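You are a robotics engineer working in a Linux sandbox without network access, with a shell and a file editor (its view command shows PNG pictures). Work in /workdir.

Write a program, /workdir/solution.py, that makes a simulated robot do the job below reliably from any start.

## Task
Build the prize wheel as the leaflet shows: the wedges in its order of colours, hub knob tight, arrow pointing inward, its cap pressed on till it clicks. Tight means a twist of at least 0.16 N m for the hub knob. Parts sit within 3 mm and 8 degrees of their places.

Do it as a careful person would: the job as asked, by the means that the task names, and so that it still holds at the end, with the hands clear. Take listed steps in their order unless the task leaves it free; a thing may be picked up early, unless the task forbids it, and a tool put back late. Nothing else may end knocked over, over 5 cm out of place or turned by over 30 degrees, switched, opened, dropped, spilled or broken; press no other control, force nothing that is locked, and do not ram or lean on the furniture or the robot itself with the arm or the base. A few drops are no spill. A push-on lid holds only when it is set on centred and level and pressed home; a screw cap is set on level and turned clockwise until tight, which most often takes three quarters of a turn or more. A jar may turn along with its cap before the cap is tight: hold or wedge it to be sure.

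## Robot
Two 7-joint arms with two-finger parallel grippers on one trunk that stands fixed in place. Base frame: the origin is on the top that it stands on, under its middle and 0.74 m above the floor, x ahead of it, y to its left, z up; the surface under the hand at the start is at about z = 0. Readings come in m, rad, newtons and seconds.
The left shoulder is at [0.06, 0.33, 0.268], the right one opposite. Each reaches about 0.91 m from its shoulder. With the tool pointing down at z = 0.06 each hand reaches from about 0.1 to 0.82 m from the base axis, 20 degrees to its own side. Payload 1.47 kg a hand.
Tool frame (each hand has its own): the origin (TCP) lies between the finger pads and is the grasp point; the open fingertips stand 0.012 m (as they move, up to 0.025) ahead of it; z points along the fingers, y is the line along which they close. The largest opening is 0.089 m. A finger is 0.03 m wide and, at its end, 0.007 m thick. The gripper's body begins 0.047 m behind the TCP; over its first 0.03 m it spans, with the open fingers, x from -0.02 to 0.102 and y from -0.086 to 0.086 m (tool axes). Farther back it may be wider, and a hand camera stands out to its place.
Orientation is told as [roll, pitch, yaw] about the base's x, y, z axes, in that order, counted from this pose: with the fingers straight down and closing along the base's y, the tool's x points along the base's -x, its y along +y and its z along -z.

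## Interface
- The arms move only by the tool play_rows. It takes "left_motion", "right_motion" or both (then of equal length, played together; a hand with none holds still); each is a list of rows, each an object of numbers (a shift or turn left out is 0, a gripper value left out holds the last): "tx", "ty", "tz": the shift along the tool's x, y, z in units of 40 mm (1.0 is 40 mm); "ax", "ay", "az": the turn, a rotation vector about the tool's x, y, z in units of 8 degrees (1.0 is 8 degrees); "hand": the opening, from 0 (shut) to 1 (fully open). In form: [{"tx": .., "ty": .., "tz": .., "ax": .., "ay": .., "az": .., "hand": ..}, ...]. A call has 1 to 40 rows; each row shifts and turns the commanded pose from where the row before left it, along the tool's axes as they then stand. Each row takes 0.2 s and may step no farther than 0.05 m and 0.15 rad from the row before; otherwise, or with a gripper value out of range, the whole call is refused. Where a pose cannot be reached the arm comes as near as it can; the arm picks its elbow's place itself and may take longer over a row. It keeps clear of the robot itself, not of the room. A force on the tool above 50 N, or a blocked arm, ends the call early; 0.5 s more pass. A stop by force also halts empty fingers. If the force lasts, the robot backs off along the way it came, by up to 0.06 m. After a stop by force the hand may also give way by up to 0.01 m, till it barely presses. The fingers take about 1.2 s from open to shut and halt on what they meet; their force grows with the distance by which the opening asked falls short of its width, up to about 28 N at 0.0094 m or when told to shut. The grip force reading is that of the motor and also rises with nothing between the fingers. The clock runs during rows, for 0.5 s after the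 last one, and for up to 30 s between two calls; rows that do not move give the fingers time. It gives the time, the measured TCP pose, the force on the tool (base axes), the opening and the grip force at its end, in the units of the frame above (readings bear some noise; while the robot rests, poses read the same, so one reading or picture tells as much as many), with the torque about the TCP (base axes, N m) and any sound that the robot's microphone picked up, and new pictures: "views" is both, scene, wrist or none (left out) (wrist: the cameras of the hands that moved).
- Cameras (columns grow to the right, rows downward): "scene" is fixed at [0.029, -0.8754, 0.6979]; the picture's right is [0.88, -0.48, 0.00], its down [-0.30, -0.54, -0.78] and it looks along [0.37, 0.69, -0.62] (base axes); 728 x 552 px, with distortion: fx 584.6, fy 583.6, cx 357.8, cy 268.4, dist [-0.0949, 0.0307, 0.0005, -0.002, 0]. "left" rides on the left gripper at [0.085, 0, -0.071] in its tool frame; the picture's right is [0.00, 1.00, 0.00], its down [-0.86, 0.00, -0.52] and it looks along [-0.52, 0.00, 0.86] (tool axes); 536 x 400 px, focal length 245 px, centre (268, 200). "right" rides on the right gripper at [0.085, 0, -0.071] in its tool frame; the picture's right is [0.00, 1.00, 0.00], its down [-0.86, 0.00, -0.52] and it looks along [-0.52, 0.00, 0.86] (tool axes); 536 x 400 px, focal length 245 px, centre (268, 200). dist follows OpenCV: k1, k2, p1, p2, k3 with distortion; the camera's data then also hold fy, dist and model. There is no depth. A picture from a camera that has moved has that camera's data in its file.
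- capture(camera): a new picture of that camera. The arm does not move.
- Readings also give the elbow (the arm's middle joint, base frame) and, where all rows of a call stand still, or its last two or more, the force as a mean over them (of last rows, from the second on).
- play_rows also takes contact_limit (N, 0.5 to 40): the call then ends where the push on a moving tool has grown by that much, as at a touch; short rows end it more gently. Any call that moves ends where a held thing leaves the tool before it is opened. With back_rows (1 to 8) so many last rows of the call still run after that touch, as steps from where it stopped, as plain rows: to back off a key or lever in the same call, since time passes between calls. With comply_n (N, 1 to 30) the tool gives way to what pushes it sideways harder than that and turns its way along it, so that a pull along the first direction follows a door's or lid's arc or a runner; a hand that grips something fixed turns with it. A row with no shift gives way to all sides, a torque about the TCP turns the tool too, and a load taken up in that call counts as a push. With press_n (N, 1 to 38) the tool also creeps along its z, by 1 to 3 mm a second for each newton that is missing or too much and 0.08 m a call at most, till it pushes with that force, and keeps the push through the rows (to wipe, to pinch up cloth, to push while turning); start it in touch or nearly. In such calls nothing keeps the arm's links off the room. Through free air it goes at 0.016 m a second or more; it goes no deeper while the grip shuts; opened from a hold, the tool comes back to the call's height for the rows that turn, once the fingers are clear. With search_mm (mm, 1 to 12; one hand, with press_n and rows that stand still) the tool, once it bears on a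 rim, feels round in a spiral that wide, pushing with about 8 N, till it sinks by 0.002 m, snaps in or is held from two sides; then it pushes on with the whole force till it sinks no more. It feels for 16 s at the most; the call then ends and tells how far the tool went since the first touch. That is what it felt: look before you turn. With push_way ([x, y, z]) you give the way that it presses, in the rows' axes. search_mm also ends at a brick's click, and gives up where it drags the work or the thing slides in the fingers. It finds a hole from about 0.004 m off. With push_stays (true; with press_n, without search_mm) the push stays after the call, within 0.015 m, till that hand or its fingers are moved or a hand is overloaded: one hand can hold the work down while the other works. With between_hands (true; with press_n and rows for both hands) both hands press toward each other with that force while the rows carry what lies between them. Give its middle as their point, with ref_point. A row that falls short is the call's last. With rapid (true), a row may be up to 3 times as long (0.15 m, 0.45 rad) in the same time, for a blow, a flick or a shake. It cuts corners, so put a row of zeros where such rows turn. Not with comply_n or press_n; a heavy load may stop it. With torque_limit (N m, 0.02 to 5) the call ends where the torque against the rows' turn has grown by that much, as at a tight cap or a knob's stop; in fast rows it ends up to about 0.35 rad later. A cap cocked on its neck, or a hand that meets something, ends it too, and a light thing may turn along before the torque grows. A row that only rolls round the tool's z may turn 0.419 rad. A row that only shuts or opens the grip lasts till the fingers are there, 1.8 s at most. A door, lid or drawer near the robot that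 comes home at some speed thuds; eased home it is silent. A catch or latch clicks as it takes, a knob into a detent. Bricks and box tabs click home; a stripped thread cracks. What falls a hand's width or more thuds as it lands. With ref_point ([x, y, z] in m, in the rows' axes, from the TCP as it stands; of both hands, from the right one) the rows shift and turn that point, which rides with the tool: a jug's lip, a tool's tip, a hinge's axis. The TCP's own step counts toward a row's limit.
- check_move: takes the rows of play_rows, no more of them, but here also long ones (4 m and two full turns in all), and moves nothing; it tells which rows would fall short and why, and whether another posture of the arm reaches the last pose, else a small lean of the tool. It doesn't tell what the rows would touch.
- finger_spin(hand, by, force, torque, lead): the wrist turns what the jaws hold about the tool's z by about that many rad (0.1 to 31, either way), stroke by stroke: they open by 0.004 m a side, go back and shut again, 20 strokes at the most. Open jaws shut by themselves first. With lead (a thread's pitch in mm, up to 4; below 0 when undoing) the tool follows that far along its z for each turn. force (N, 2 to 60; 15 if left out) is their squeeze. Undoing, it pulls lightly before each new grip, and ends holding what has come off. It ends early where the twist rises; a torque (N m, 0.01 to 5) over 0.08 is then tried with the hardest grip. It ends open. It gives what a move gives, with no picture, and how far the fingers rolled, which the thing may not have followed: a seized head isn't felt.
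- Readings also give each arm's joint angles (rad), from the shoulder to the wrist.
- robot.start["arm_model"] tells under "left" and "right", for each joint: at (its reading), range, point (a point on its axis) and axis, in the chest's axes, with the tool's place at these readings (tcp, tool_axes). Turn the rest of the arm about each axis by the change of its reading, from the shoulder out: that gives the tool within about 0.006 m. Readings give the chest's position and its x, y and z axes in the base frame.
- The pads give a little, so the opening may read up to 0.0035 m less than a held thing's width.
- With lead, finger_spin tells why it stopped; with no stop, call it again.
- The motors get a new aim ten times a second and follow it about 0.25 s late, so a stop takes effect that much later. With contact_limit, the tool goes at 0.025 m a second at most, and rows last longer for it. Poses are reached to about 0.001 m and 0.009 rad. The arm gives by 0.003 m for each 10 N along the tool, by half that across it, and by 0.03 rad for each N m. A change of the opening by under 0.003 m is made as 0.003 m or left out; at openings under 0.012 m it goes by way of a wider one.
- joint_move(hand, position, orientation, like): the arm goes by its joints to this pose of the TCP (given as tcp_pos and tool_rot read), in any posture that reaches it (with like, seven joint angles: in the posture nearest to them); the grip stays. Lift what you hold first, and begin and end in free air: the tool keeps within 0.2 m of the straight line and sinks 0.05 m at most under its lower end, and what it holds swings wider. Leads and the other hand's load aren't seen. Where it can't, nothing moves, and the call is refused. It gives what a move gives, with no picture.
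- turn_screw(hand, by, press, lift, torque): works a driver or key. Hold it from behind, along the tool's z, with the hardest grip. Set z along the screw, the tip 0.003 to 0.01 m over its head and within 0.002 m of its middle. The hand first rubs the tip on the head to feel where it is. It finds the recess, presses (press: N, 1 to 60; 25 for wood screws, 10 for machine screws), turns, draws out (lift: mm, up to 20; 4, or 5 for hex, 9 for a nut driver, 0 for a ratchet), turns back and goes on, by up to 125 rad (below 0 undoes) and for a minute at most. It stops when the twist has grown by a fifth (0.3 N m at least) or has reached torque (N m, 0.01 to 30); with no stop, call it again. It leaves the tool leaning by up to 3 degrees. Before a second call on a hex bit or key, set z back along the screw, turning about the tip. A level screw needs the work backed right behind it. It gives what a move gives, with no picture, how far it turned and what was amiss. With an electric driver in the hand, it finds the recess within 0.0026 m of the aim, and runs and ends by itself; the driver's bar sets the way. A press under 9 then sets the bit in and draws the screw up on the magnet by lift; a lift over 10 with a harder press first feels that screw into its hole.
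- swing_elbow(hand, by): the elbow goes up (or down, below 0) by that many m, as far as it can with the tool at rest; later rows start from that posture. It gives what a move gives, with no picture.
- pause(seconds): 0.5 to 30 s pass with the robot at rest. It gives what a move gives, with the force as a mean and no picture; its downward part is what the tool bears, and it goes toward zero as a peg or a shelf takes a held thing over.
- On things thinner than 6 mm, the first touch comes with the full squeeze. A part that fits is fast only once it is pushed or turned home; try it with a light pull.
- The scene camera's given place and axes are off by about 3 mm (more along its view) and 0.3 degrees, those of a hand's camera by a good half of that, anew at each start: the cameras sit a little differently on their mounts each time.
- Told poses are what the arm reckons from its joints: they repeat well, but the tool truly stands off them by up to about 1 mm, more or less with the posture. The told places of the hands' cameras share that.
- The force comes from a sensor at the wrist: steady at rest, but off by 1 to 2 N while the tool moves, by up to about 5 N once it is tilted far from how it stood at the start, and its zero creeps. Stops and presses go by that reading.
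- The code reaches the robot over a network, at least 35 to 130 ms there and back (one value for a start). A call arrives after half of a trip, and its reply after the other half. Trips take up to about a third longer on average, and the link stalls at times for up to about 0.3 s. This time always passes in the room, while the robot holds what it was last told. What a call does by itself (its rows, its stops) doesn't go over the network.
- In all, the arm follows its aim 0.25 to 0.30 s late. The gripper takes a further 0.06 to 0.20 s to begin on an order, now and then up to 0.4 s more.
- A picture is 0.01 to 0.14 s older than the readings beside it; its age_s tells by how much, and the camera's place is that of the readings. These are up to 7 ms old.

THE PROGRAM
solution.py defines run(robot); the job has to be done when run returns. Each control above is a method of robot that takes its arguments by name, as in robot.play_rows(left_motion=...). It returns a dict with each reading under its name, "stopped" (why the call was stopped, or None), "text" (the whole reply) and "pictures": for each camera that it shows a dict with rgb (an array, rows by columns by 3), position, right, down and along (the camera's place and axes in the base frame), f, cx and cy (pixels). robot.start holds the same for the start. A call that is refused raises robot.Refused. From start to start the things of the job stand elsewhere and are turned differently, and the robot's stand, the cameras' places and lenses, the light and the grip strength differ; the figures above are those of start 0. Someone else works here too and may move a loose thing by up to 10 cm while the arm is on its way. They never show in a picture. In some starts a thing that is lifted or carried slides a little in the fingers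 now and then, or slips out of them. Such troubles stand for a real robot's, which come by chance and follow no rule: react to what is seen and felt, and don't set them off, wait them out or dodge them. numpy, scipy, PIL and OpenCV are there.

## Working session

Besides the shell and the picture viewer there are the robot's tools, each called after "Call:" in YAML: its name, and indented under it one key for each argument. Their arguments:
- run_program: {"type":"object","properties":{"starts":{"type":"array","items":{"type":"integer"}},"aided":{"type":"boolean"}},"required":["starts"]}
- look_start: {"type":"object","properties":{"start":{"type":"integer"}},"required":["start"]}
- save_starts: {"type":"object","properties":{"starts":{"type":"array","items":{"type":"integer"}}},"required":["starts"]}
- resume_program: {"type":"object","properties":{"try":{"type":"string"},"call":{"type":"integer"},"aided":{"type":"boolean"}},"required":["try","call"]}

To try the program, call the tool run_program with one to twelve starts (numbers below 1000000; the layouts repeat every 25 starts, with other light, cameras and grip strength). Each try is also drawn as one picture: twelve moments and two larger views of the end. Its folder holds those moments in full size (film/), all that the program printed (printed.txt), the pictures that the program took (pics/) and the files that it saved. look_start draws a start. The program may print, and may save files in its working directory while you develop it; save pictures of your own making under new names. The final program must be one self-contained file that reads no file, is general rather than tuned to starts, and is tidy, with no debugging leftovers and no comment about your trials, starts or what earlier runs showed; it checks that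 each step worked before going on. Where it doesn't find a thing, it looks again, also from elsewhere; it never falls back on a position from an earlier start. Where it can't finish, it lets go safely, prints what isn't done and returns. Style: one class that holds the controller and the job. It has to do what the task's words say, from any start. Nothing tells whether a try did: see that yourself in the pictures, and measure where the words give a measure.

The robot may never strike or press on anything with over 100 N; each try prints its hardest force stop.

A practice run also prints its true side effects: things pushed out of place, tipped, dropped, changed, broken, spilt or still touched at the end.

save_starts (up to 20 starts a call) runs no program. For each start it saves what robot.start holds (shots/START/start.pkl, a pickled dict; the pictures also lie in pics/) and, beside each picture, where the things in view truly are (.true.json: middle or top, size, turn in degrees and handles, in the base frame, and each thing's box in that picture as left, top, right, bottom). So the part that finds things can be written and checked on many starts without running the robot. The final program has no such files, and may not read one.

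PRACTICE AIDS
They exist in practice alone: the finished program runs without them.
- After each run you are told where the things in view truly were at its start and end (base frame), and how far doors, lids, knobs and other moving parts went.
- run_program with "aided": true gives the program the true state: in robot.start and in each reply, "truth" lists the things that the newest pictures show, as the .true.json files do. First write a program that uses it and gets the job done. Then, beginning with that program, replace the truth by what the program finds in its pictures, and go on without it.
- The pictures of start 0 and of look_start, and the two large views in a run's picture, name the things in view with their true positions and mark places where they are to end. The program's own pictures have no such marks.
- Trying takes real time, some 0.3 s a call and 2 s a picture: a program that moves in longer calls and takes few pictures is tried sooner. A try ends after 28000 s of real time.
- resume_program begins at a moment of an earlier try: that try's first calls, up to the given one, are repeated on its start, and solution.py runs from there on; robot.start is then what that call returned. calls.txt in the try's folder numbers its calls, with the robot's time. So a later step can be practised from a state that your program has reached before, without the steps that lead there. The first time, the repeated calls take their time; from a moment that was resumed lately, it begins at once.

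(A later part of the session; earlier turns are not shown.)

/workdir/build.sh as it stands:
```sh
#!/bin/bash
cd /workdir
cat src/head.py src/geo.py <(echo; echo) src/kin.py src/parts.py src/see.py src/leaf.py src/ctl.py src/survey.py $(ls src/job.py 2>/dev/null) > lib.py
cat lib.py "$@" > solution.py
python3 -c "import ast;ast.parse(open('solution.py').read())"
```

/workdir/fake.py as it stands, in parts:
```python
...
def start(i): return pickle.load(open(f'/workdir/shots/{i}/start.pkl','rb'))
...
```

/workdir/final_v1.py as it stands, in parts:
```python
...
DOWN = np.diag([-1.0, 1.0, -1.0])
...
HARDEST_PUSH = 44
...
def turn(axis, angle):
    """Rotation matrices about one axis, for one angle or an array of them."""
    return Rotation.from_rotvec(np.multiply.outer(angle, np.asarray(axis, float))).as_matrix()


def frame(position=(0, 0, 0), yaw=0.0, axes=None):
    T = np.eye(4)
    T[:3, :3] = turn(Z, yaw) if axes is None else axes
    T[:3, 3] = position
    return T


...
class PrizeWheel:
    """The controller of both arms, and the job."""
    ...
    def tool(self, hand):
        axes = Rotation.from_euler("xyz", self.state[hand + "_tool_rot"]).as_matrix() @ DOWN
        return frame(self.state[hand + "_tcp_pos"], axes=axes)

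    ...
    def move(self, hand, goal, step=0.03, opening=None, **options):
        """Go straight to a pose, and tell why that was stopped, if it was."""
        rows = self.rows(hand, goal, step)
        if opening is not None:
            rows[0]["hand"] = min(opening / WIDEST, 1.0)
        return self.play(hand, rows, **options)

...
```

View /workdir/runs/040_start213/film.png

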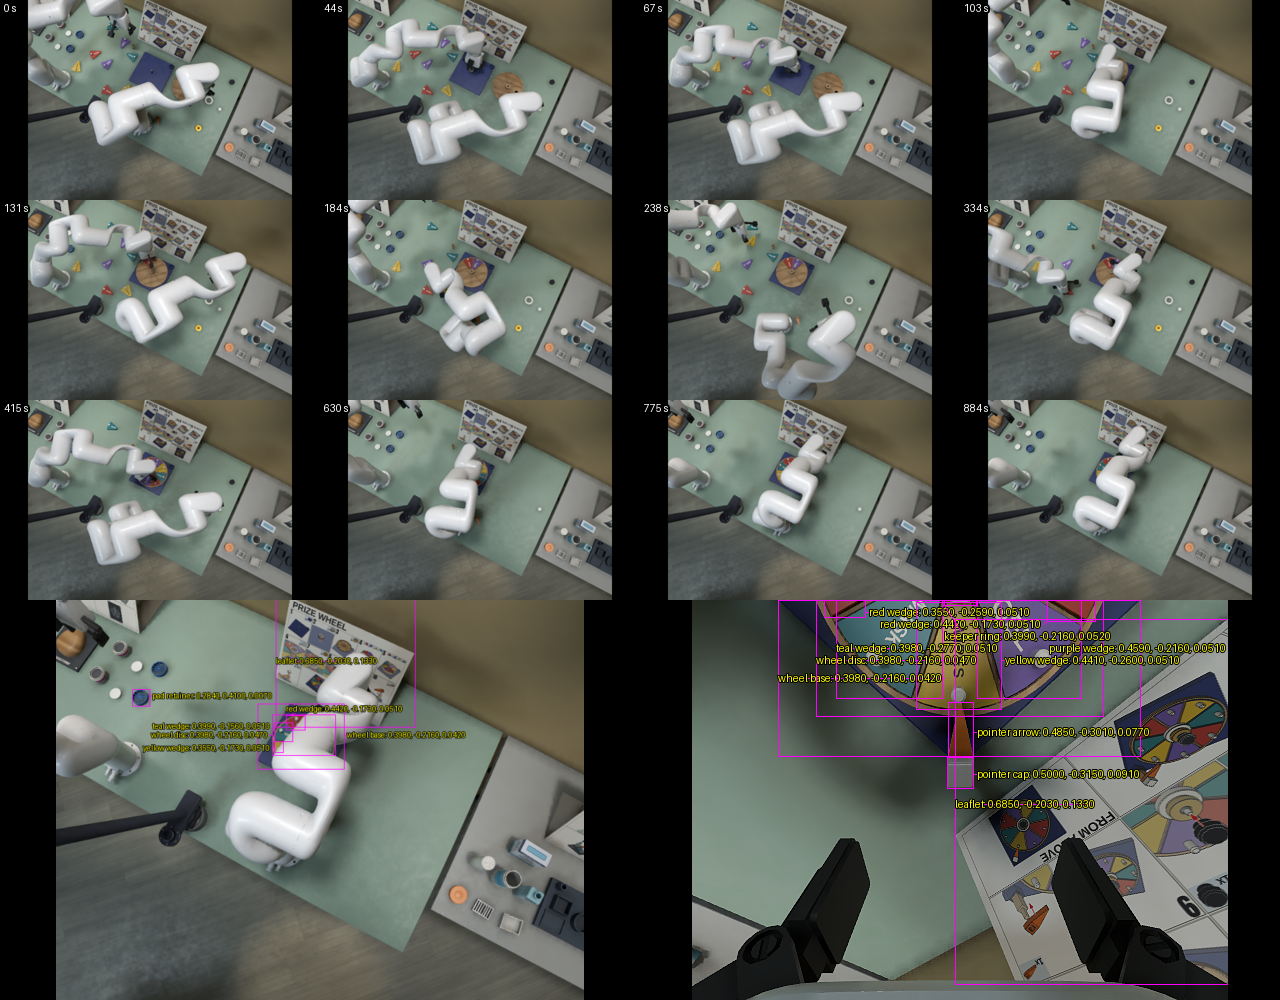

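View /workdir/runs/040_start218/film.png

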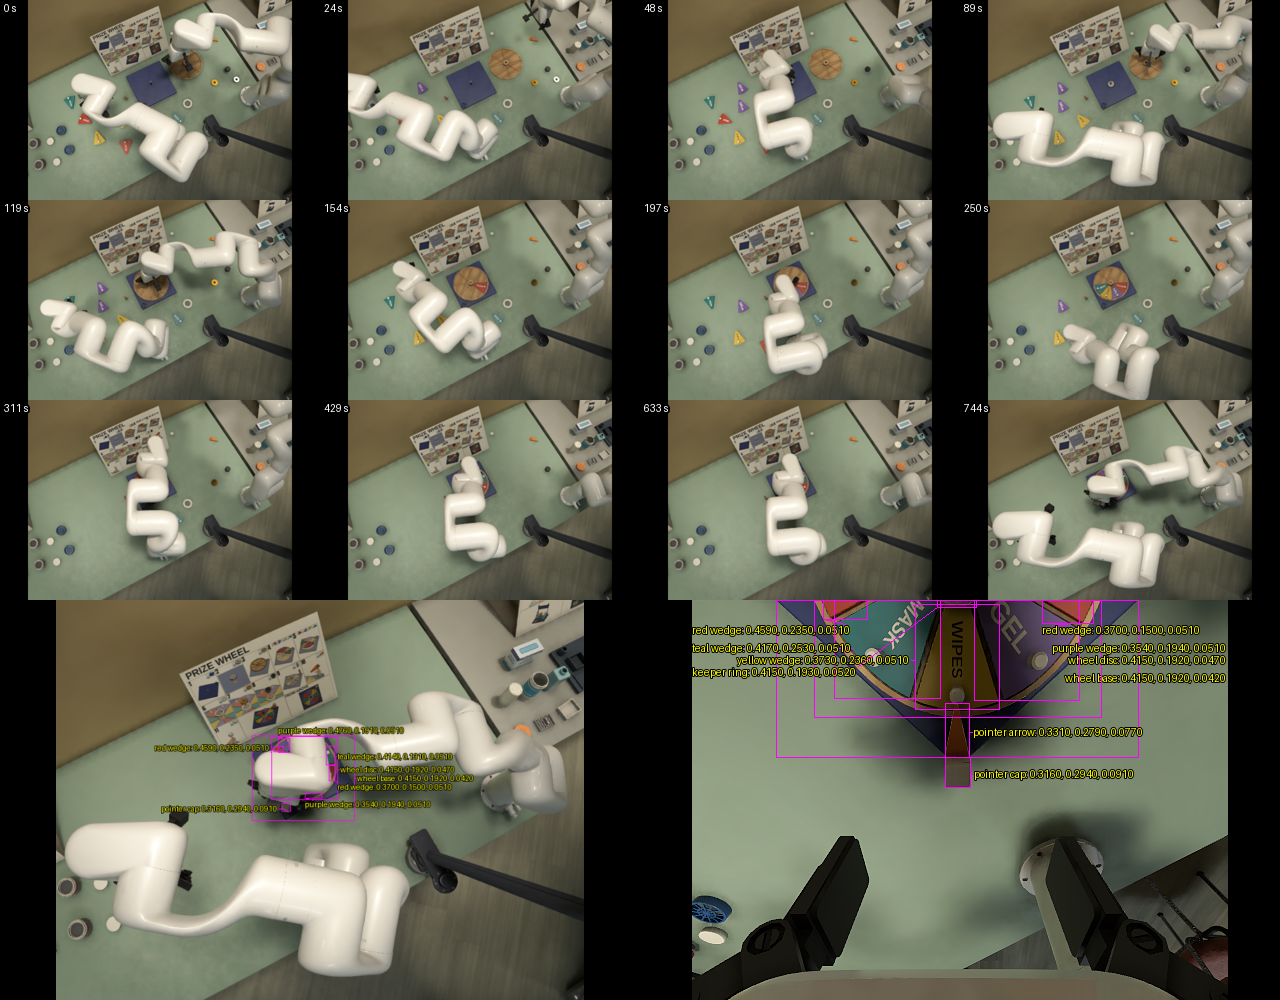

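```bash
cd /workdir && cat > t34.py <<'E'
import glob,json,cv2,numpy as np,os
ims=[]
for d in sorted(glob.glob('runs/040_*')):
    f=sorted(glob.glob(d+'/pics/*.png'))[-1];im=cv2.imread(f);im=(255*(im/255.)**.7).astype(np.uint8)[:300,68:468].copy()
    cv2.putText(im,d[-3:]+' '+os.path.basename(f),(4,292),0,.6,(0,0,0),4);cv2.putText(im,d[-3:]+' '+os.path.basename(f),(4,292),0,.6,(255,255,255),1);ims.append(im)
cv2.imwrite('tmp/a.png',np.vstack([np.hstack(ims[i:i+4]) for i in (0,4,8)]))
E
python3 t34.py; python3 - <<'E'
import glob,os
for d in sorted(glob.glob('/workdir/runs/040_*')):
    C=[l.split() for l in open(d+'/calls.txt')];P={int(os.path.basename(f)[:3]):os.path.basename(f)[4] for f in glob.glob(d+'/pics/*.png')}
    s=''.join({'joint_move':'J','check_move':'c','finger_spin':'S'}.get(c[3]) or (P[int(c[0])].upper() if int(c[0]) in P else '.') if c[3] in('joint_move','check_move','finger_spin','play_rows') else '?' for c in C)
    print(d[-3:],s)
E
```

```text
202 JJ.J.J.JLJ.Jc.R...JJc.......R.R......R.......Jc.Jc.....RJc..R..R..R..JJc.R..RJc....R.Jc....RJc.....R..RJcR...RJJc.....RJc.....Jc..L..L....JcL.L..Jc..L.L.....JcL....Jc.L...LJc....L..L.J...JLJ.JLJLJc..L.LJJcL..L.J.J.J.J.JJJc.L..L.LJc....LJJ.J.J.J.JJc.L.L.JcL.....JJc......JJJc.R..L.L..LJc...R.JJJc..R.R.Jc....LJc......JJJJc......LJcR.R....SSS..Jc.R..R.Jc...R.R..Jc.....L.JJc....L..L..JJc.....JJc.L.L.....L.L....L..JcR.
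204 JRJ.J.J.Jc...L.LJc....L..L..L........Jc.JJc..L..Jc....L.L...JcL..L...JJJcL...L.L...Jc.....Jc.L....Jc..L...LJc.....L.JJJcL...LJc.JJc...L..LJJcL.....JJcR....JJc..L.L..Jc....L.Jc.L....JcL....JcL.L....L..JJc.....Jc.L...LJJc.L...JcL.L......LJc..L.L.JJcL..L..JJJJJJcL....JcL.....JcL..R.RJc.....R.R..RSSS..Jc...L.LJc..L.L...L.JJcL....JJcL......Jc......Jc...L.L.....L.L.Jc..
205 JJ.J.JLJRJ.JJLJ.JLJcR.L...JJcR.......R..R.R.......Jc.Jc.....JcRR...R...RJJJc...R.Jc.......R..Jc.R.R....JJc.R.......RJc.L.L.Jc......LJJJc.....L.JcL.L.....L.Jc..L..JJcR.R.....JcR.R..Jc...R..L..LJJJc.L.L.Jc..L..L.LJc...L.L...JJc.L....R.R.Jc..R.R.Jc.R...L.L..Jc.....JJcL......L..Jc.L...JcL.L.......LSSS.RJJc...R.JJc....R..RJc.....RJJJc........JJc..R...JJc.....L.L..L..L..RJc..
207 JJ.J.JJJ.J.J.J.JLJ.JcR..R.JJc.R.......R..R......R..Jc.Jc.....JcRR...R...RJcR....JJcR........RJc.L.L.Jc....L.L...JJc.L..LJJc.....L.L..JJc..L...JJcL......L.LJJc....L..Jc..L......LJJc......LJc..R.R...Jc..R.RJJc....R...R.JJc.....RJc....R...LJJc.....JcL......Jc...R.Jc.....R.R.....R...RJcR....JcR....R..R.RSSS.RJJc.....RJJc.....R..R.JJc...R.JJc..........Jc.R...L.Jc.....L.L......L....JcR.
208 JRJ.J.JRJJJ.JJJc.....J..LJ.J.J.J.Jc.L..LJc...L.L.....L..L.LJc.Jc.....Jc..L...L...JcL....Jc.L....Jc..L..Jc.L.....L.LJcL...LJc.....L.Jc.....Jc...L.L....Jc.L...JJc.L.L...JcL.L..Jc...L..LJc.....Jc.L...L...LJc....L.Jc...L..L.JJJc..L.LJc.....LJcL.L..Jc..L.L....LJJJJcR.R...Jc.R...R..R.SSS..JcR.....JcR......L.LJJc..L.L.JJ...J.J.J.J.Jc..L.LJc...L.L....JJc...R.RJJc.......R.R.R.R..RJc..
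209 JRJ.J.JRJJJ.JJLJ.JLJcL..R.JcR.R.....R..R......R....Jc.Jc.....JcRJc.Jc.Jc.R....Jc...R...R..R..R......R.R...Jc.RR..JJc.R.....Jc...R..Jc.L....JJc.L...JJc.L..L..Jc.L..L.Jc....L.L...Jc.L.L.JJc...L.L....JJc.L...JJcL...L.L...JJJcL....Jc.L...L..L..JJcL.L..Jc...L....R.JJJc..R.R.JcR....R...L.LJc...L.Jc.....LJJc..R.RJJc..R.R.R....SSSR.JJcR....Jc.R..R...R.RJJc..R..RJJc..........JJJJJcL.L....JcL....JLJLJ.J.JJJJc....RJc.....JRJ.J.J.Jc.....JJc.R...J.J.JRJ.JcR.R.R.Jc......L......LJcL.
210 J.J.J.JJJJc....LJc.....L..L.L.........Jc.Jc....L....JJ.JJ.J.J.Jc.Jc...R...Jc.L.L....L..JcL....Jc.Jc.L...Jc.L.L...L.Jc....LJcL.L.....L.Jc.....J..LJJJ.JJ.JLJLJJc...L.JcL.L..JJ.JJ.J.J.JcR.R.R....JLJ.J.J.Jc..L..JJc.L.L.L...LJJc......JJc..L.L..L..JJJc..L.LJc.....L..Jc.L......JJJc......Jc...R.Jc....R.JJJc.R...JcL........Jc.L...LJcL.L....L.LJc.L....JcR....R.R..Jc..R..RJc.....R.R...SSS.RJcR.R.....RJJ.JJ.J.JRJJJcR.....JcR.........JJc..R...J.R.JJ.J.J.J.JJcR.R..Jc.L.L.....LJc......L..JJ.J.J.J.Jc...R.RJc.R...L.L....L..L.JJc..
212 JLJ.J.J.JRJJc....L.L.Jc......L.L...L...........JJc.Jc...LL.Jc.R...R.Jc.....Jc..R....R.JJc.R...JcR.R......RJc..R..R...JcR.R.......Jc.R..RJc......Jc.R...JJc.R..R..Jc...R.Jc..R...L.L.Jc...L.Jc..L...L.L.JJcL.L..JJc..L..L..L.JJJc.L....JJcL...L.L..Jc..L.LJc....L.....JcR....Jc..R.R....SSS..JcR....RJc.......R..JcR....RJc..........JJc.R..R.JJc...R.R......RJc.R
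213 JLJ.J.J.JRJJc...L.Jc.....L.L......L...........JJc.Jc...LL.Jc.R...R.RJc.....JJc...R..R..Jc.L....JcL..L......JJcL..L.....J..LJ.J.J.JLJJJcR.R..Jc.....J.JRJ.J.JJJJc....LJc.....L.Jc..L.LJc..L......RJJc....RJJJc.R..R..R..JJJJc.....JcR...L.L..Jc...L.JJJc....L.....JcR.....JcR.....R...JcL.....JJcL.......Jc.L.L.J...J.JLJ.J.JcL..R.RJc.....R.R..JcR..R.Jc.......R.R.SSS..JJcR.....R.RJc....R...R.R...Jc.R....JJc......JcR...RJc........R.JcRR....Jc.R...R.R......R.R..R..R.RJc..
215 JRJ.J.JJJ.JJRJJJLJJ.JJc...L..JcL..L......L.L..L....Jc.Jc.....JcLJc.JJJc.JcL.....Jc..L.....Jc..R.RJJc...R.R...RJc...L.Jc.....L.L..JJJJJc...L.JJc..L..L....JJc.....JJJcR..R.....RJJc.....JJc...L.LJc.....L.Jc.....L....JcL....JcL.L..L..Jc.L...Jc.L.L......Jc..L.L....Jc.L....L..JJJc....LJc.......L..L.Jc.....JJJc.L.....L...SSS.LJJc.L.L.L..Jc...L..JJc......JJcR......JJc.....RJc..L.L.......L.L..L..Jc..
216 JJJJ.J.JcR...RJc.....R..R......R...........JJJc.JJc.RR..Jc.L....L..LJc...L.LJc......L...JcL....JcL..L......JJc..L.L..JJcL.L.....JJJJc..L..Jc......Jc.L...JJJc.....R.R..Jc.R.R.Jc...L.L.JJJc...L.Jc......L..LJc.....JJJc..L.....R.Jc....RJc......R...JcL.....JJcL.....JJJJcL.L..JJcL.L......L.SSS.RJc....R.Jc..R.....L..L.....LJc.....JJJc......L..LJcL.....LJc.....LL.....L..L.Jc.R
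218 JJJJ.JJJ.J.JJJcR....Jc..L.....L.L......L....JJJc.Jc....LJc....R...RJc.....JJcR......R..Jc.L...Jc..L.L.Jc....LJc.L.L.....LJc..L...L.Jc....L.L...Jc..L..LJcL.....Jc.L.L.Jc...L..Jc.L...Jc.L.L...LJJJJJJc...L.Jc.L...L.L..Jc.L.L.Jc.L....JJJJc.R.R.Jc.Jc.R...Jc.R...R.Jc...R.Jc..R.....L.LSSS..Jc.L.L..JcL.L....L..JJc....LJJc......JJc......JJcL.L.....L.L......Jc..
```

View /workdir/tmp/a.png

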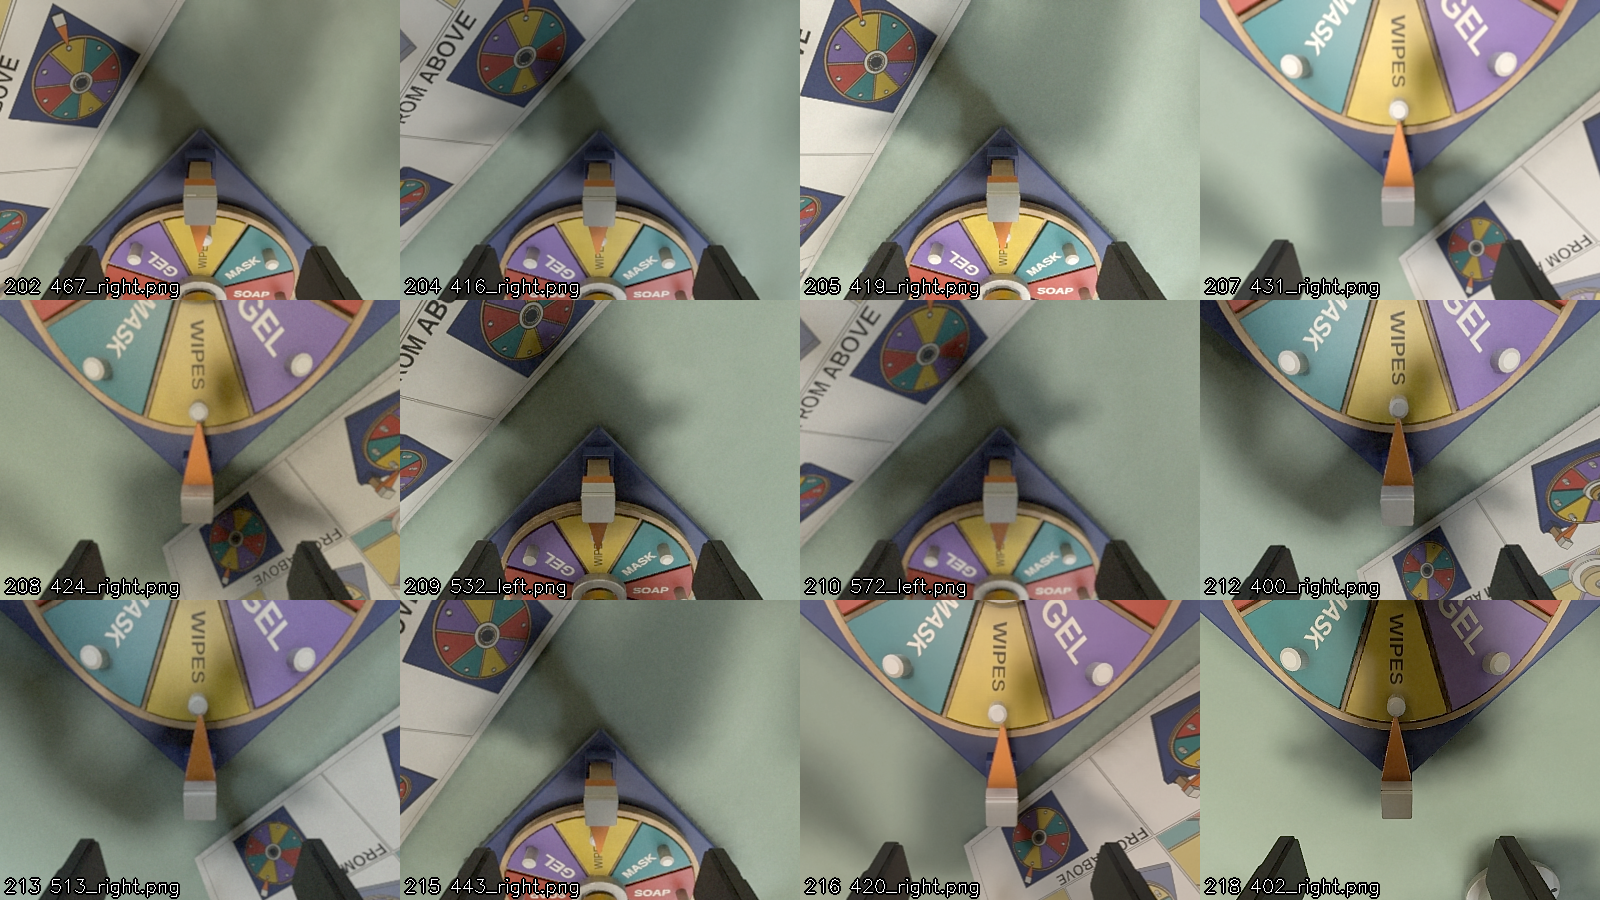

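```bash
cd /workdir && cat > t35.py <<'E'
import glob,os,re,cv2,json,numpy as np
def load(d):
    C=[l.split() for l in open(d+'/calls.txt')];s=''.join({'joint_move':'J','check_move':'c','finger_spin':'S','play_rows':'.'}[c[3]] for c in C)
    t=np.array([float(c[1]) for c in C]);P=sorted(glob.glob(d+'/pics/*.png'))[3:]
    return s,t,P
if __name__=='__main__':
  for d in sorted(glob.glob('runs/040_*')):
    s,t,P=load(d);first=s.index('c')
    print(d[-3:],[(m.start()+1,round(t[m.start()]),s[m.start()-9:m.start()]+'|'+m.group()) for m in re.finditer(r'(J+\.){3,}',s) if m.start()>first])
  for d in ('218','204','216'):
    s,t,P=load('runs/040_start'+d);dt=np.diff(np.r_[0,t])
    print(d,' '.join(f'{i+1}{s[i]}{dt[i]:.1f}' for i in range(len(s)-26,len(s))))
  s,t,P=load('runs/040_start218');dt=np.diff(np.r_[0,t]);print(' '.join(f'{i+1}{s[i]}{dt[i]:.1f}' for i in range(0,len(s)-26)))
E
python3 t35.py; python3 - <<'E'
import glob,json,cv2,numpy as np
P=sorted(glob.glob('/workdir/runs/040_start213/pics/*.png'));sel=[p for p in P if 395<=int(p.split('/')[-1][:3])<=440][:8];ims=[]
for p in sel:
    im=(255*(cv2.imread(p)/255.)**.7).astype(np.uint8);im=cv2.resize(im,(402,300));cv2.putText(im,p.split('/')[-1],(4,292),0,.6,(255,255,255),2);ims.append(im)
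while len(ims)<8: ims.append(ims[0]*0)
cv2.imwrite('/workdir/tmp/a.png',np.vstack([np.hstack(ims[:4]),np.hstack(ims[4:])]))
E
```

```text
202 [(188, 305, '.....J...|J.J.J.J.'), (211, 356, '.JJc.....|J.J.J.J.'), (237, 412, '..Jc.....|JJ.J.J.J.')]
204 []
205 []
207 []
208 [(26, 51, '.....J...|J.J.J.J.'), (319, 651, '....JJ...|J.J.J.J.')]
209 [(390, 760, '..Jc.....|J.J.J.J.'), (415, 810, '..Jc.....|J.J.J.J.'), (438, 854, '.JJc.....|J.J.J.J.')]
210 [(53, 92, '.........|JJ.JJ.J.J.'), (146, 244, '.....J...|JJJ.JJ.J.J.'), (172, 300, '..Jc.....|JJ.JJ.J.J.'), (193, 344, '.........|J.J.J.J.'), (394, 825, '.........|JJ.JJ.J.J.'), (439, 905, '.....J...|JJ.J.J.J.'), (479, 973, '.........|JJ.J.J.J.')]
212 []
213 [(124, 192, '.....J...|J.J.J.J.'), (148, 240, '..Jc.....|J.J.J.J.'), (308, 503, '.....J...|J.J.J.J.')]
215 []
216 []
218 []
218 329.1.4 330.1.7 331J2.1 332J2.0 333c0.1 334.0.8 335.2.1 336.2.0 337.0.9 338.0.8 339.0.8 340.0.9 341.2.7 342.1.5 343.1.7 344.1.2 345.1.6 346.1.4 347.1.5 348.1.0 349.1.0 350.3.3 351J1.3 352c0.0 353.0.9 354.3.2
204 341.1.6 342.1.6 343.0.9 344.1.7 345.1.7 346J1.9 347c0.1 348.0.8 349.1.6 350.1.1 351.2.5 352.1.5 353.2.1 354.1.3 355.1.4 356.0.9 357.0.8 358.0.9 359.1.2 360.1.1 361.1.0 362.3.5 363J4.5 364c0.1 365.0.8 366.3.2
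216 346.0.7 347.1.4 348.1.6 349J1.9 350c0.1 351.0.8 352.1.7 353.1.3 354.0.8 355.0.8 356.0.8 357.0.8 358.2.6 359.1.5 360.1.7 361.1.2 362.1.4 363.0.8 364.1.2 365.1.0 366.1.0 367.3.4 368J4.5 369c0.1 370.0.8 371.2.9
1J5.4 2J2.1 3J2.6 4J1.5 5.0.8 6J4.0 7J1.4 8J2.3 9.0.9 10J2.9 11.0.9 12J4.6 13J1.8 14J1.6 15c0.1 16.0.8 17.1.5 18.1.5 19.1.5 20.1.6 21J3.0 22c0.1 23.0.8 24.0.9 25.1.3 26.0.9 27.0.8 28.0.8 29.0.8 30.2.4 31.1.5 32.1.3 33.1.2 34.1.3 35.1.2 36.2.0 37.2.0 38.1.4 39.1.5 40.1.4 41.1.2 42.1.0 43.1.2 44.3.6 45J2.6 46J3.8 47J2.6 48c0.1 49.1.6 50J5.1 51c0.1 52.0.8 53.1.6 54.1.8 55.1.5 56.1.7 57J1.9 58c0.2 59.0.8 60.0.9 61.1.2 62.0.9 63.0.9 64.0.8 65.6.5 66.1.3 67.3.1 68J4.2 69c0.0 70.0.9 71.1.6 72.1.6 73.1.7 74.1.6 75J3.4 76J5.9 77c0.1 78.0.8 79.1.6 80.1.0 81.1.2 82.0.9 83.0.8 84.0.8 85.2.5 86.1.1 87.3.4 88J4.1 89c0.1 90.0.8 91.1.5 92.1.7 93.1.7 94.1.6 95J1.7 96c0.1 97.0.8 98.1.8 99.1.0 100.2.7 101.1.3 102.3.4 103J2.0 104c0.1 105.0.8 106.1.5 107.1.6 108.1.5 109.1.7 110J2.3 111c0.0 112.1.7 113.1.6 114.1.1 115.1.3 116.0.9 117.0.8 118.0.8 119.2.7 120.1.1 121.3.4 122J4.6 123c0.1 124.0.8 125.1.5 126.1.6 127.0.9 128.0.9 129.0.8 130.1.4 131.1.7 132J5.4 133c0.0 134.0.9 135.1.8 136.1.2 137.1.3 138.0.9 139.0.8 140.0.8 141.2.5 142.1.2 143.3.4 144J6.9 145c0.0 146.0.9 147.1.5 148.1.6 149.0.9 150.1.8 151.1.7 152J6.1 153c0.0 154.0.9 155.1.8 156.1.1 157.3.1 158.1.2 159.3.5 160J3.0 161c0.1 162.0.8 163.1.5 164.1.6 165.1.5 166.1.6 167J3.4 168c0.1 169.0.8 170.1.9 171.1.3 172.3.1 173.1.3 174.3.4 175J3.7 176c0.0 177.1.7 178.1.5 179.1.6 180.1.5 181.1.6 182J5.4 183c0.0 184.0.8 185.1.9 186.1.0 187.1.8 188.0.9 189.2.2 190.1.2 191.3.5 192J3.2 193J1.4 194J1.4 195J1.3 196J3.6 197J2.6 198c0.1 199.0.9 200.1.5 201.1.6 202.1.5 203.1.6 204J2.7 205c0.1 206.0.8 207.2.0 208.1.2 209.1.7 210.0.9 211.0.8 212.0.8 213.2.5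 214.1.2 215.3.5 216J2.5 217c0.1 218.0.8 219.1.5 220.1.4 221.2.3 222.1.6 223J2.0 224c0.1 225.0.8 226.1.5 227.1.0 228.6.0 229.1.0 230.3.1 231J4.2 232J1.6 233J1.3 234J2.5 235c0.1 236.0.8 237.1.5 238.1.4 239.1.7 240.1.3 241J1.4 242c0.1 243.0.8 244J1.5 245c0.0 246.0.9 247.1.5 248.1.4 249.1.7 250.1.6 251J2.5 252c0.1 253.1.7 254.1.4 255.1.2 256.1.5 257.3.4 258.1.0 259.2.9 260J3.8 261c0.1 262.1.7 263.1.4 264.1.7 265.1.4 266.1.7 267J2.5 268c0.0 269.0.8 270.1.5 271.1.3 272.1.7 273.0.8 274.0.9 275.0.8 276.1.5 277.2.6 278.0.9 279.1.1 280S67.7 281S68.2 282S36.5 283.1.2 284.3.0 285J2.6 286c0.0 287.0.9 288.1.3 289.2.8 290.0.9 291.1.6 292.1.7 293J1.7 294c0.1 295.0.8 296.1.9 297.1.2 298.0.9 299.0.8 300.0.8 301.0.9 302.3.4 303.1.3 304.3.4 305J2.2 306J1.9 307c0.0 308.0.9 309.1.5 310.1.4 311.1.5 312.1.6 313J2.4 314J2.9 315c0.0 316.0.9 317.2.3 318.1.2 319.3.9 320.1.2 321.3.1 322J3.2 323J2.8 324c0.1 325.0.8 326.1.5 327.1.6 328.0.9
```

View /workdir/tmp/a.png

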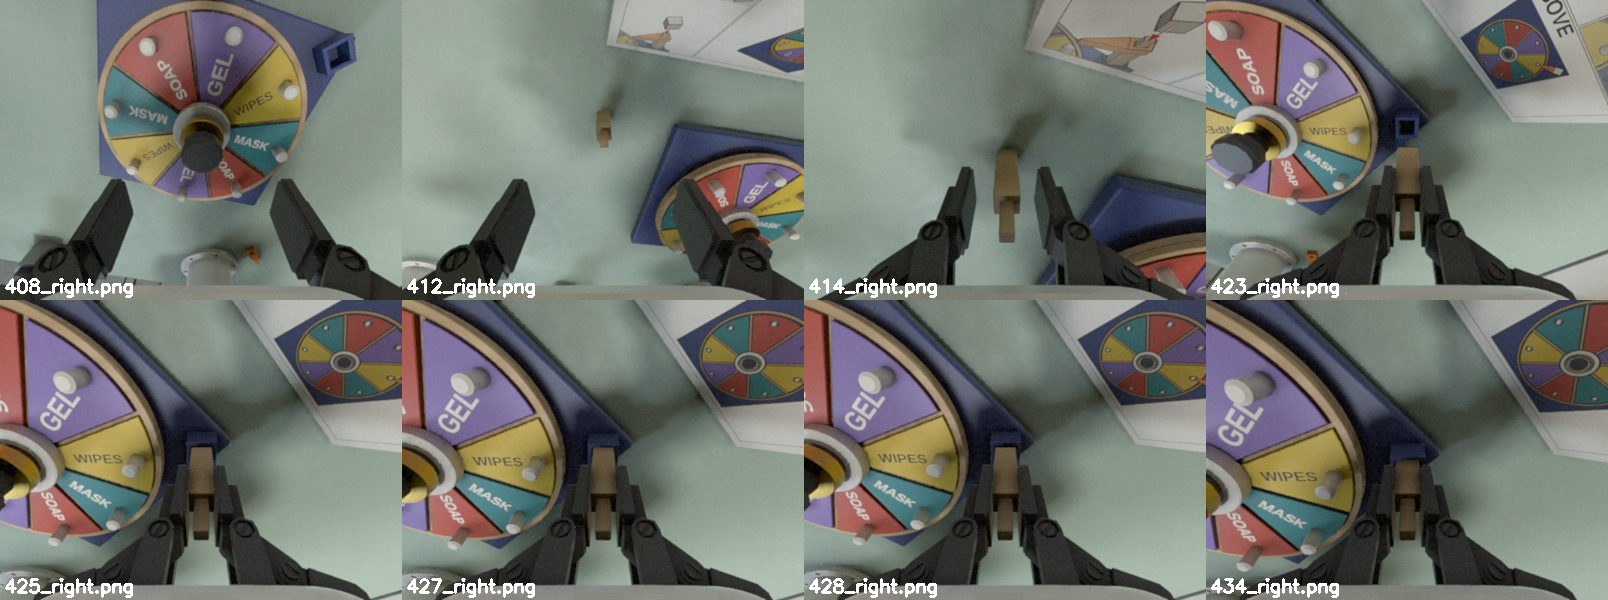

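```bash
cd /workdir && cat > t36.py <<'E'
from t35 import *
rows=[]
for d in ('202','208','209','210','213'):
    s,t,P=load('runs/040_start'+d);first=s.index('c');idx=np.array([int(os.path.basename(p)[:3]) for p in P])
    for m in re.finditer(r'(J+\.){3,}',s):
        if m.start()<=first: continue
        rel=np.array([i for i,ch in enumerate(m.group()) if ch=='.'])+m.start()
        guess=rel[0]+1+s[:m.start()].count('c')
        best=min(range(len(idx)-len(rel)),key=lambda k:np.abs(np.diff(idx[k:k+len(rel)])-np.diff(rel)).sum()*5+abs(idx[k]-guess-6)*.3)
        tiles=[]
        for k in (best-1,best+1):
            im=cv2.resize((255*(cv2.imread(P[k])/255.)**.7).astype(np.uint8),(268,200),interpolation=cv2.INTER_AREA)
            for c,th in (((0,0,0),3),((255,255,255),1)): cv2.putText(im,f'{d} c{m.start()+1} p{idx[k]}',(3,194),0,.5,c,th)
            tiles.append(im)
        rows.append(cv2.copyMakeBorder(np.hstack(tiles),0,4,0,8,0))
cv2.imwrite('tmp/a.png',np.vstack([np.hstack(rows[i:i+3]) for i in range(0,18,3)]))
E
python3 t36.py && ./build.sh dev_job.py
```

```text
(no output)
```

View /workdir/tmp/a.png

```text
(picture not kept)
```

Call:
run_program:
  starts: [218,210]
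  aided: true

```text
start 218: the program ran to its end; ended at 827 s after 401 calls; force stops 0; side effects: none; picture: runs/041_start218/film.png
truly, at the start (base frame, m): wheel base middle [0.415, 0.192, 0.042], turned 90.0 degrees; thrust bearing middle [0.192, -0.311, 0.006], turned -142.0 degrees; wheel disc middle [0.439, -0.072, 0.015], turned -83.0 degrees; teal wedge middle [0.155, 0.149, 0.013], turned -167.0 degrees; yellow wedge middle [0.272, 0.624, 0.013], turned 172.0 degrees; purple wedge middle [0.549, 0.479, 0.013], turned -177.0 degrees; red wedge middle [0.145, 0.501, 0.013], turned -21.0 degrees; teal wedge middle [0.549, 0.692, 0.013], turned -7.0 degrees; yellow wedge middle [0.299, 0.45, 0.013], turned -166.0 degrees; purple wedge middle [0.441, 0.524, 0.013], turned 179.0 degrees; red wedge middle [0.403, 0.651, 0.013], turned 44.0 degrees; keeper ring middle [0.203, 0.048, 0.006], turned 160.0 degrees; brass spacer middle [0.241, -0.173, 0.005], turned -152.0 degrees; pointer post middle [0.408, 0.37, 0.037], turned -77.0 degrees; pointer arrow middle [0.504, -0.332, 0.005], turned 41.0 degrees; hub knob middle [0.277, -0.293, 0.014], turned 91.0 degrees
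truly, at the end (base frame, m): wheel base middle [0.415, 0.192, 0.042], turned 89.0 degrees; wheel disc middle [0.415, 0.193, 0.047], turned -46.0 degrees; teal wedge middle [0.414, 0.131, 0.051], turned -91.0 degrees; yellow wedge middle [0.458, 0.148, 0.051], turned -46.0 degrees; purple wedge middle [0.477, 0.191, 0.051], turned -1.0 degrees; red wedge middle [0.459, 0.235, 0.051], turned 44.0 degrees; teal wedge middle [0.416, 0.253, 0.051], turned 88.0 degrees; yellow wedge middle [0.374, 0.237, 0.051], turned 134.0 degrees; purple wedge middle [0.355, 0.194, 0.051], turned 179.0 degrees; red wedge middle [0.371, 0.15, 0.051], turned -136.0 degrees; keeper ring middle [0.415, 0.193, 0.052], turned 136.0 degrees; brass spacer middle [0.415, 0.192, 0.067], turned -85.0 degrees; pointer post middle [0.317, 0.293, 0.057], turned -136.0 degrees; pointer arrow middle [0.331, 0.279, 0.077], turned 135.0 degrees; hub knob middle [0.415, 0.192, 0.087], turned 164.0 degrees; pointer cap middle [0.317, 0.293, 0.091], turned -135.0 degrees
wall 1733 cpu 73 built 17

start 210: the program ran to its end; ended at 747 s after 379 calls; force stops 0; side effects: none; picture: runs/041_start210/film.png
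truly, at the start (base frame, m): wheel base middle [0.411, 0.022, 0.042], turned -86.0 degrees; thrust bearing middle [0.162, -0.209, 0.006], turned -18.0 degrees; wheel disc middle [0.434, -0.271, 0.015], turned -77.0 degrees; teal wedge middle [0.176, 0.253, 0.013], turned 76.0 degrees; yellow wedge middle [0.235, 0.511, 0.013], turned 50.0 degrees; purple wedge middle [0.653, 0.327, 0.013], turned -9.0 degrees; red wedge middle [0.367, 0.227, 0.013], turned 72.0 degrees; teal wedge middle [0.639, 0.44, 0.013], turned -157.0 degrees; yellow wedge middle [0.18, 0.11, 0.013], turned 23.0 degrees; purple wedge middle [0.502, 0.293, 0.013], turned -64.0 degrees; red wedge middle [0.42, 0.452, 0.013], turned 118.0 degrees; keeper ring middle [0.152, -0.097, 0.006], turned 56.0 degrees; brass spacer middle [0.259, -0.45, 0.005], turned 13.0 degrees; pointer post middle [0.523, 0.199, 0.037], turned -65.0 degrees; pointer arrow middle [0.233, -0.307, 0.005], turned 180.0 degrees; hub knob middle [0.376, -0.486, 0.014], turned 88.0 degrees
truly, at the end (base frame, m): wheel base middle [0.411, 0.022, 0.042], turned -86.0 degrees; wheel disc middle [0.412, 0.022, 0.047], turned 3.0 degrees; teal wedge middle [0.415, -0.039, 0.051], turned -88.0 degrees; yellow wedge middle [0.366, 0.063, 0.051], turned 138.0 degrees; purple wedge middle [0.351, 0.019, 0.051], turned -177.0 degrees; red wedge middle [0.371, -0.023, 0.051], turned -132.0 degrees; teal wedge middle [0.408, 0.083, 0.051], turned 92.0 degrees; yellow wedge middle [0.456, -0.019, 0.051], turned -42.0 degrees; purple wedge middle [0.473, 0.024, 0.051], turned 4.0 degrees; red wedge middle [0.453, 0.066, 0.051], turned 48.0 degrees; keeper ring middle [0.412, 0.022, 0.052], turned 13.0 degrees; brass spacer middle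 [0.412, 0.022, 0.067], turned 129.0 degrees; pointer post middle [0.519, -0.071, 0.057], turned -131.0 degrees; pointer arrow middle [0.504, -0.057, 0.077], turned -41.0 degrees; hub knob middle [0.411, 0.022, 0.087], turned 122.0 degrees; pointer cap middle [0.519, -0.071, 0.091], turned 139.0 degrees
wall 1695 cpu 51 built 17
```

```bash
cd /workdir && cp final_v1.py solution.py && md5sum solution.py runs/040_start218/solution.py && for r in 218 210; do echo == $r; grep -n "push\|LOST\|STOPPED\|SETBACK\|spin\|LEAN\|firmly" runs/041_start$r/out.txt | cut -c1-210; done; python3 - <<'E'
import pickle,glob,numpy as np
for f in sorted(glob.glob('/workdir/runs/037_*/log.pkl')+glob.glob('/workdir/runs/041_*/log.pkl')):
    L=pickle.load(open(f,'rb'));F=[(max(np.linalg.norm(r[h+'_force']) for h in('left','right')),i,k.get('contact_limit')) for i,(n,k,r) in enumerate(L) if r and 'left_force' in r]
    print(f.split('/')[-2],[(round(float(a),1),i,c and round(c)) for a,i,c in sorted(F,key=lambda x:-x[0])[:3]])
E
```

```text
eb82861a4487b922e15a9c834b1dc7a5  solution.py
eb82861a4487b922e15a9c834b1dc7a5  runs/040_start218/solution.py
== 218
16:   firmly [ 1.   0.1 49.2 -0.9  0.3 -2.8] [1.9, 1.0, -1.2] 
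17:   push [ 0.2  0.1 48.7] -1.0 [-3.6, 2.1, 9.8] 0.0267  
18:   push [ 3.4 -2.  42.7] -1.0 [-4.1, 1.0, 21.3] 0.0236  
19:   push [ 2.9 -1.2 31.7] -1.0 [-0.6, -0.3, 24.5] 0.0229  
20:   push [ 1.1  0.2 19.2] -1.0 [0.2, 1.3, 24.3] 0.0232  
21:   push [0.4 0.  7.8] -1.0 [1.9, 1.3, 25.3] 0.0236  
22:   push [0.5 0.3 2.8] -1.0 [4.4, -0.5, 24.3] 0.0236  
23:   push [ 1.2 -0.4  0.3] -1.0 [1.6, 2.0, 33.1] 0.0232  
24:   push [ 1.5 -1.6  0.6] -1.0 [-3.0, 1.2, 5.6] 0.022 the force on the tool changed  
38:   firmly [ 0.2  0.2 -0.1  2.6  0.4 -0.8] [-0.9, -1.3, 3.2] 
92:STOPPED 149 play_rows stopped in row 5 (left hand): the held thing left the tool; the commanded pose is now the measured one
93:   LOST red [  169.3   491.2   133.9    28.3 -2944.5     5.7] 
103:STOPPED 168 joint_move stopped (left hand): the held thing left the tool; the commanded pose is now the measured one
104:   LOST red [  307.6   458.7   147.7 -2383.2 -1839.7  -233.7] 
195:   spin 622.4 [ 414.8  191.8   77.     0.     5.8 2442. ] 0.0536 ['fingers rolled: 17.628', 'strokes: 7']
196:   spin 688.1 [ 414.7  191.9   74.5    2.7   -0.1 2437. ] 0.0536 ['fingers rolled: 15.708', 'strokes: 6']
197:STOPPED 327 finger_spin the twist at the wrist rose to the torque asked for
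198:   spin 713.6 [  415.9   190.8    74.3     3.1     1.8 -2127.2] 0.0533 ['fingers rolled: 1.082', 'strokes: 3', 'stopped: the twist at the wrist rose to the torque asked for']
235:   firmly [ 0.3 -0.5  1.4 -2.  -3.   1.4] [-0.2, -0.4, 8.0] 
236:   push [0.7 1.8 2.2] -1.0 [-0.8, -0.9, 6.3] 0.0  
237:   push [0.2 1.3 1.9] -1.0 [0.0, -0.2, 10.5] 0.0  
238:   push [0.9 1.  0.8] -1.0 [-0.5, -1.0, 15.2] 0.0   snap
241:   LEAN 1.0 [ 0.2 -0.4  0. ]
== 210
15:   firmly [-0.  -1.2 49.5  1.3  5.7  2.8] [0.3, -0.2, 0.7] 
16:   push [ 0.4 -0.5 49.4] -1.0 [-3.3, 3.1, 8.8] 0.0265  
17:   push [ 3.2 -1.5 44.9] -1.0 [-2.3, 3.9, 20.2] 0.0245  
18:   push [ 2.5 -1.8 38.3] -1.0 [-1.5, 4.5, 27.3] 0.0228  
19:   push [ 1.7 -1.6 27.1] -1.0 [1.8, 1.1, 26.1] 0.0235  
20:   push [ 1.4 -1.2 16.1] -1.0 [3.2, -1.4, 26.3] 0.0241  
21:   push [ 1.3 -0.9  4.7] -1.0 [5.6, -2.4, 27.2] 0.0245  
22:   push [ 1.2 -1.   1.4] -1.0 [6.6, -4.0, 27.9] 0.0245  
23:   push [ 0.9 -1.   0.6] -1.0 [6.1, -2.5, 35.4] 0.0245  
24:   push [ 0.6 -0.9  0.9] -1.0 [-0.9, 1.0, 2.2] 0.0221 the force on the tool changed  
158:   firmly [-0.  -0.7 -0.1 -2.8 -0.6 -0.3] [-2.5, -4.1, 7.3] 
173:   spin 509.7 [ 411.2   22.1   78.3    2.3   -2.1 -850. ] 0.0537 ['fingers rolled: 15.882', 'strokes: 6']
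174:   spin 575.6 [ 411.4   22.3   75.3   -1.8    0.1 -852. ] 0.0537 ['fingers rolled: 15.708', 'strokes: 6']
175:STOPPED 286 finger_spin the twist at the wrist rose to the torque asked for
176:   spin 613.0 [ 411.4   21.9   74.3  -10.1   -3.2 1435.1] 0.0537 ['fingers rolled: 4.765', 'strokes: 4', 'stopped: the twist at the wrist rose to the torque asked for']
191:   firmly [-0.1 -0.5 18.1 -3.9 -1.1  4.5] [0.0, -1.0, -0.3] 
197:   firmly [-0.5 -0.4 18.1 -7.8  2.9  5.4] [0.4, -1.2, -0.2] 
201:   firmly [-0.6  0.9 19.3  1.3  4.9  1.2] [0.0, -1.2, -0.9] 
227:   firmly [ 1.8 -0.8  2.2 -7.3 -6.6  1. ] [-1.0, -1.6, 9.5] 
228:   push [0.5 0.8 2.5] -1.0 [0.0, -1.3, 5.7] 0.0  
229:   push [1.6 1.  2.1] -1.0 [-0.8, -1.5, 12.5] 0.0  
230:   push [0.6 0.7 1. ] -1.0 [-0.8, -1.2, 17.3] 0.0   snap
233:   LEAN 0.92 [-0.3 -0.   0. ]
037_start100 [(39.9, 43, 14), (30.6, 42, 20), (24.7, 41, 24)]
037_start101 [(25.0, 27, 25), (22.6, 353, 32), (19.9, 22, 34)]
037_start103 [(27.4, 40, 27), (20.1, 361, 30), (17.5, 39, 33)]
037_start106 [(33.2, 50, 19), (25.3, 49, 24), (19.7, 48, 25)]
037_start111 [(34.9, 46, 15), (28.9, 42, 23), (28.7, 45, 17)]
037_start114 [(31.4, 45, 21), (27.5, 383, 22), (23.6, 44, 22)]
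037_start117 [(37.7, 45, 15), (29.5, 41, 20), (29.3, 44, 17)]
037_start119 [(28.2, 40, 25), (19.3, 39, 28), (19.3, 397, 31)]
037_start121 [(35.3, 55, 17), (31.4, 351, 20), (26.7, 54, 25)]
037_start122 [(31.5, 43, 21), (25.4, 41, 23), (23.0, 42, 19)]
037_start123 [(22.1, 74, 28), (20.7, 439, 29), (16.8, 69, 40)]
037_start124 [(38.1, 42, 15), (29.4, 41, 17), (27.3, 40, 18)]
041_start210 [(36.0, 44, 16), (28.9, 43, 17), (27.9, 42, 18)]
041_start218 [(33.2, 43, 20), (25.4, 41, 20), (24.7, 42, 19)]
```

```bash
cd /workdir && cat > solution.py <<'E'
def run(robot):
    print(robot.start["stopped"])
    print({k: robot.start[k] for k in ("t", "left_tcp_pos", "left_force", "left_gripper_width")})
E
```

```text
(no output)
```

Call:
resume_program:
  try: "040_start218"
  call: 43

```text
start 218: the program ran to its end; ended at 70 s after 0 calls; force stops 0; side effects: pw bearing is still touched; picture: runs/042_start218/film.png
truly, at the start (base frame, m): wheel base middle [0.415, 0.192, 0.042], turned 90.0 degrees; thrust bearing middle [0.192, -0.311, 0.006], turned -142.0 degrees; wheel disc middle [0.439, -0.072, 0.015], turned -83.0 degrees; teal wedge middle [0.155, 0.149, 0.013], turned -167.0 degrees; yellow wedge middle [0.272, 0.624, 0.013], turned 172.0 degrees; purple wedge middle [0.549, 0.479, 0.013], turned -177.0 degrees; red wedge middle [0.145, 0.501, 0.013], turned -21.0 degrees; teal wedge middle [0.549, 0.692, 0.013], turned -7.0 degrees; yellow wedge middle [0.299, 0.45, 0.013], turned -166.0 degrees; purple wedge middle [0.441, 0.524, 0.013], turned 179.0 degrees; red wedge middle [0.403, 0.651, 0.013], turned 44.0 degrees; keeper ring middle [0.203, 0.048, 0.006], turned 160.0 degrees; brass spacer middle [0.241, -0.173, 0.005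], turned -152.0 degrees; pointer post middle [0.408, 0.37, 0.037], turned -77.0 degrees; pointer arrow middle [0.504, -0.332, 0.005], turned 41.0 degrees; hub knob middle [0.277, -0.293, 0.014], turned 91.0 degrees
truly, at the end (base frame, m): wheel base middle [0.415, 0.192, 0.042], turned 90.0 degrees; wheel disc middle [0.439, -0.072, 0.015], turned -83.0 degrees; teal wedge middle [0.155, 0.149, 0.013], turned -167.0 degrees; yellow wedge middle [0.272, 0.624, 0.013], turned 172.0 degrees; purple wedge middle [0.549, 0.479, 0.013], turned -177.0 degrees; red wedge middle [0.145, 0.501, 0.013], turned -21.0 degrees; teal wedge middle [0.549, 0.692, 0.013], turned -7.0 degrees; yellow wedge middle [0.299, 0.45, 0.013], turned -166.0 degrees; purple wedge middle [0.441, 0.524, 0.013], turned 179.0 degrees; red wedge middle [0.403, 0.651, 0.013], turned 44.0 degrees; keeper ring middle [0.203, 0.048, 0.006], turned 160.0 degrees; brass spacer middle [0.241, -0.173, 0.005], turned -152.0 degrees; pointer post middle [0.408, 0.37, 0.037], turned -77.0 degrees; pointer arrow middle [0.504, -0.332, 0.005], turned 41.0 degrees; hub knob middle [0.277, -0.293, 0.014], turned 91.0 degrees; pointer cap middle [0.67, -0.098, 0.008], turned 132.0 degrees
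stopped in row 2 (left hand): the force on the tool changed by as much as was asked; the commanded pose now lies on the row's line, as far along as the tool got
{'t': 69.7, 'left_tcp_pos': [0.4153, 0.1903, 0.0573], 'left_force': [-2.7, 0.2, 4.5], 'left_gripper_width': 0.022}
```

```bash
cd /workdir && cp final_v1.py solution.py && md5sum solution.py runs/040_start218/solution.py
```

```text
eb82861a4487b922e15a9c834b1dc7a5  solution.py
eb82861a4487b922e15a9c834b1dc7a5  runs/040_start218/solution.py
```

```bash
cd /workdir && sed '/^def run(robot)/,$d' final_v1.py > solution.py && cat >> solution.py <<'E'
def run(robot):
    w = PrizeWheel.__new__(PrizeWheel)
    w.robot, w.state, w.sounds = robot, robot.start, ""
    print("before", w.state["left_tcp_pos"], w.state["left_force"], w.state["stopped"])
    T = w.tool("left")
    upright = turn(Z, np.arctan2(-T[0, 1], T[1, 1])) @ DOWN
    limit = float(np.clip(HARDEST_PUSH - w.state["left_force"][2], 3, 40))
    print(limit, w.move("left", frame([0.415, 0.192, T[2, 3] - 0.005], axes=upright), 0.004, contact_limit=limit))
    print("after", w.state["left_tcp_pos"], w.state["left_force"])
E
```

```text
(no output)
```

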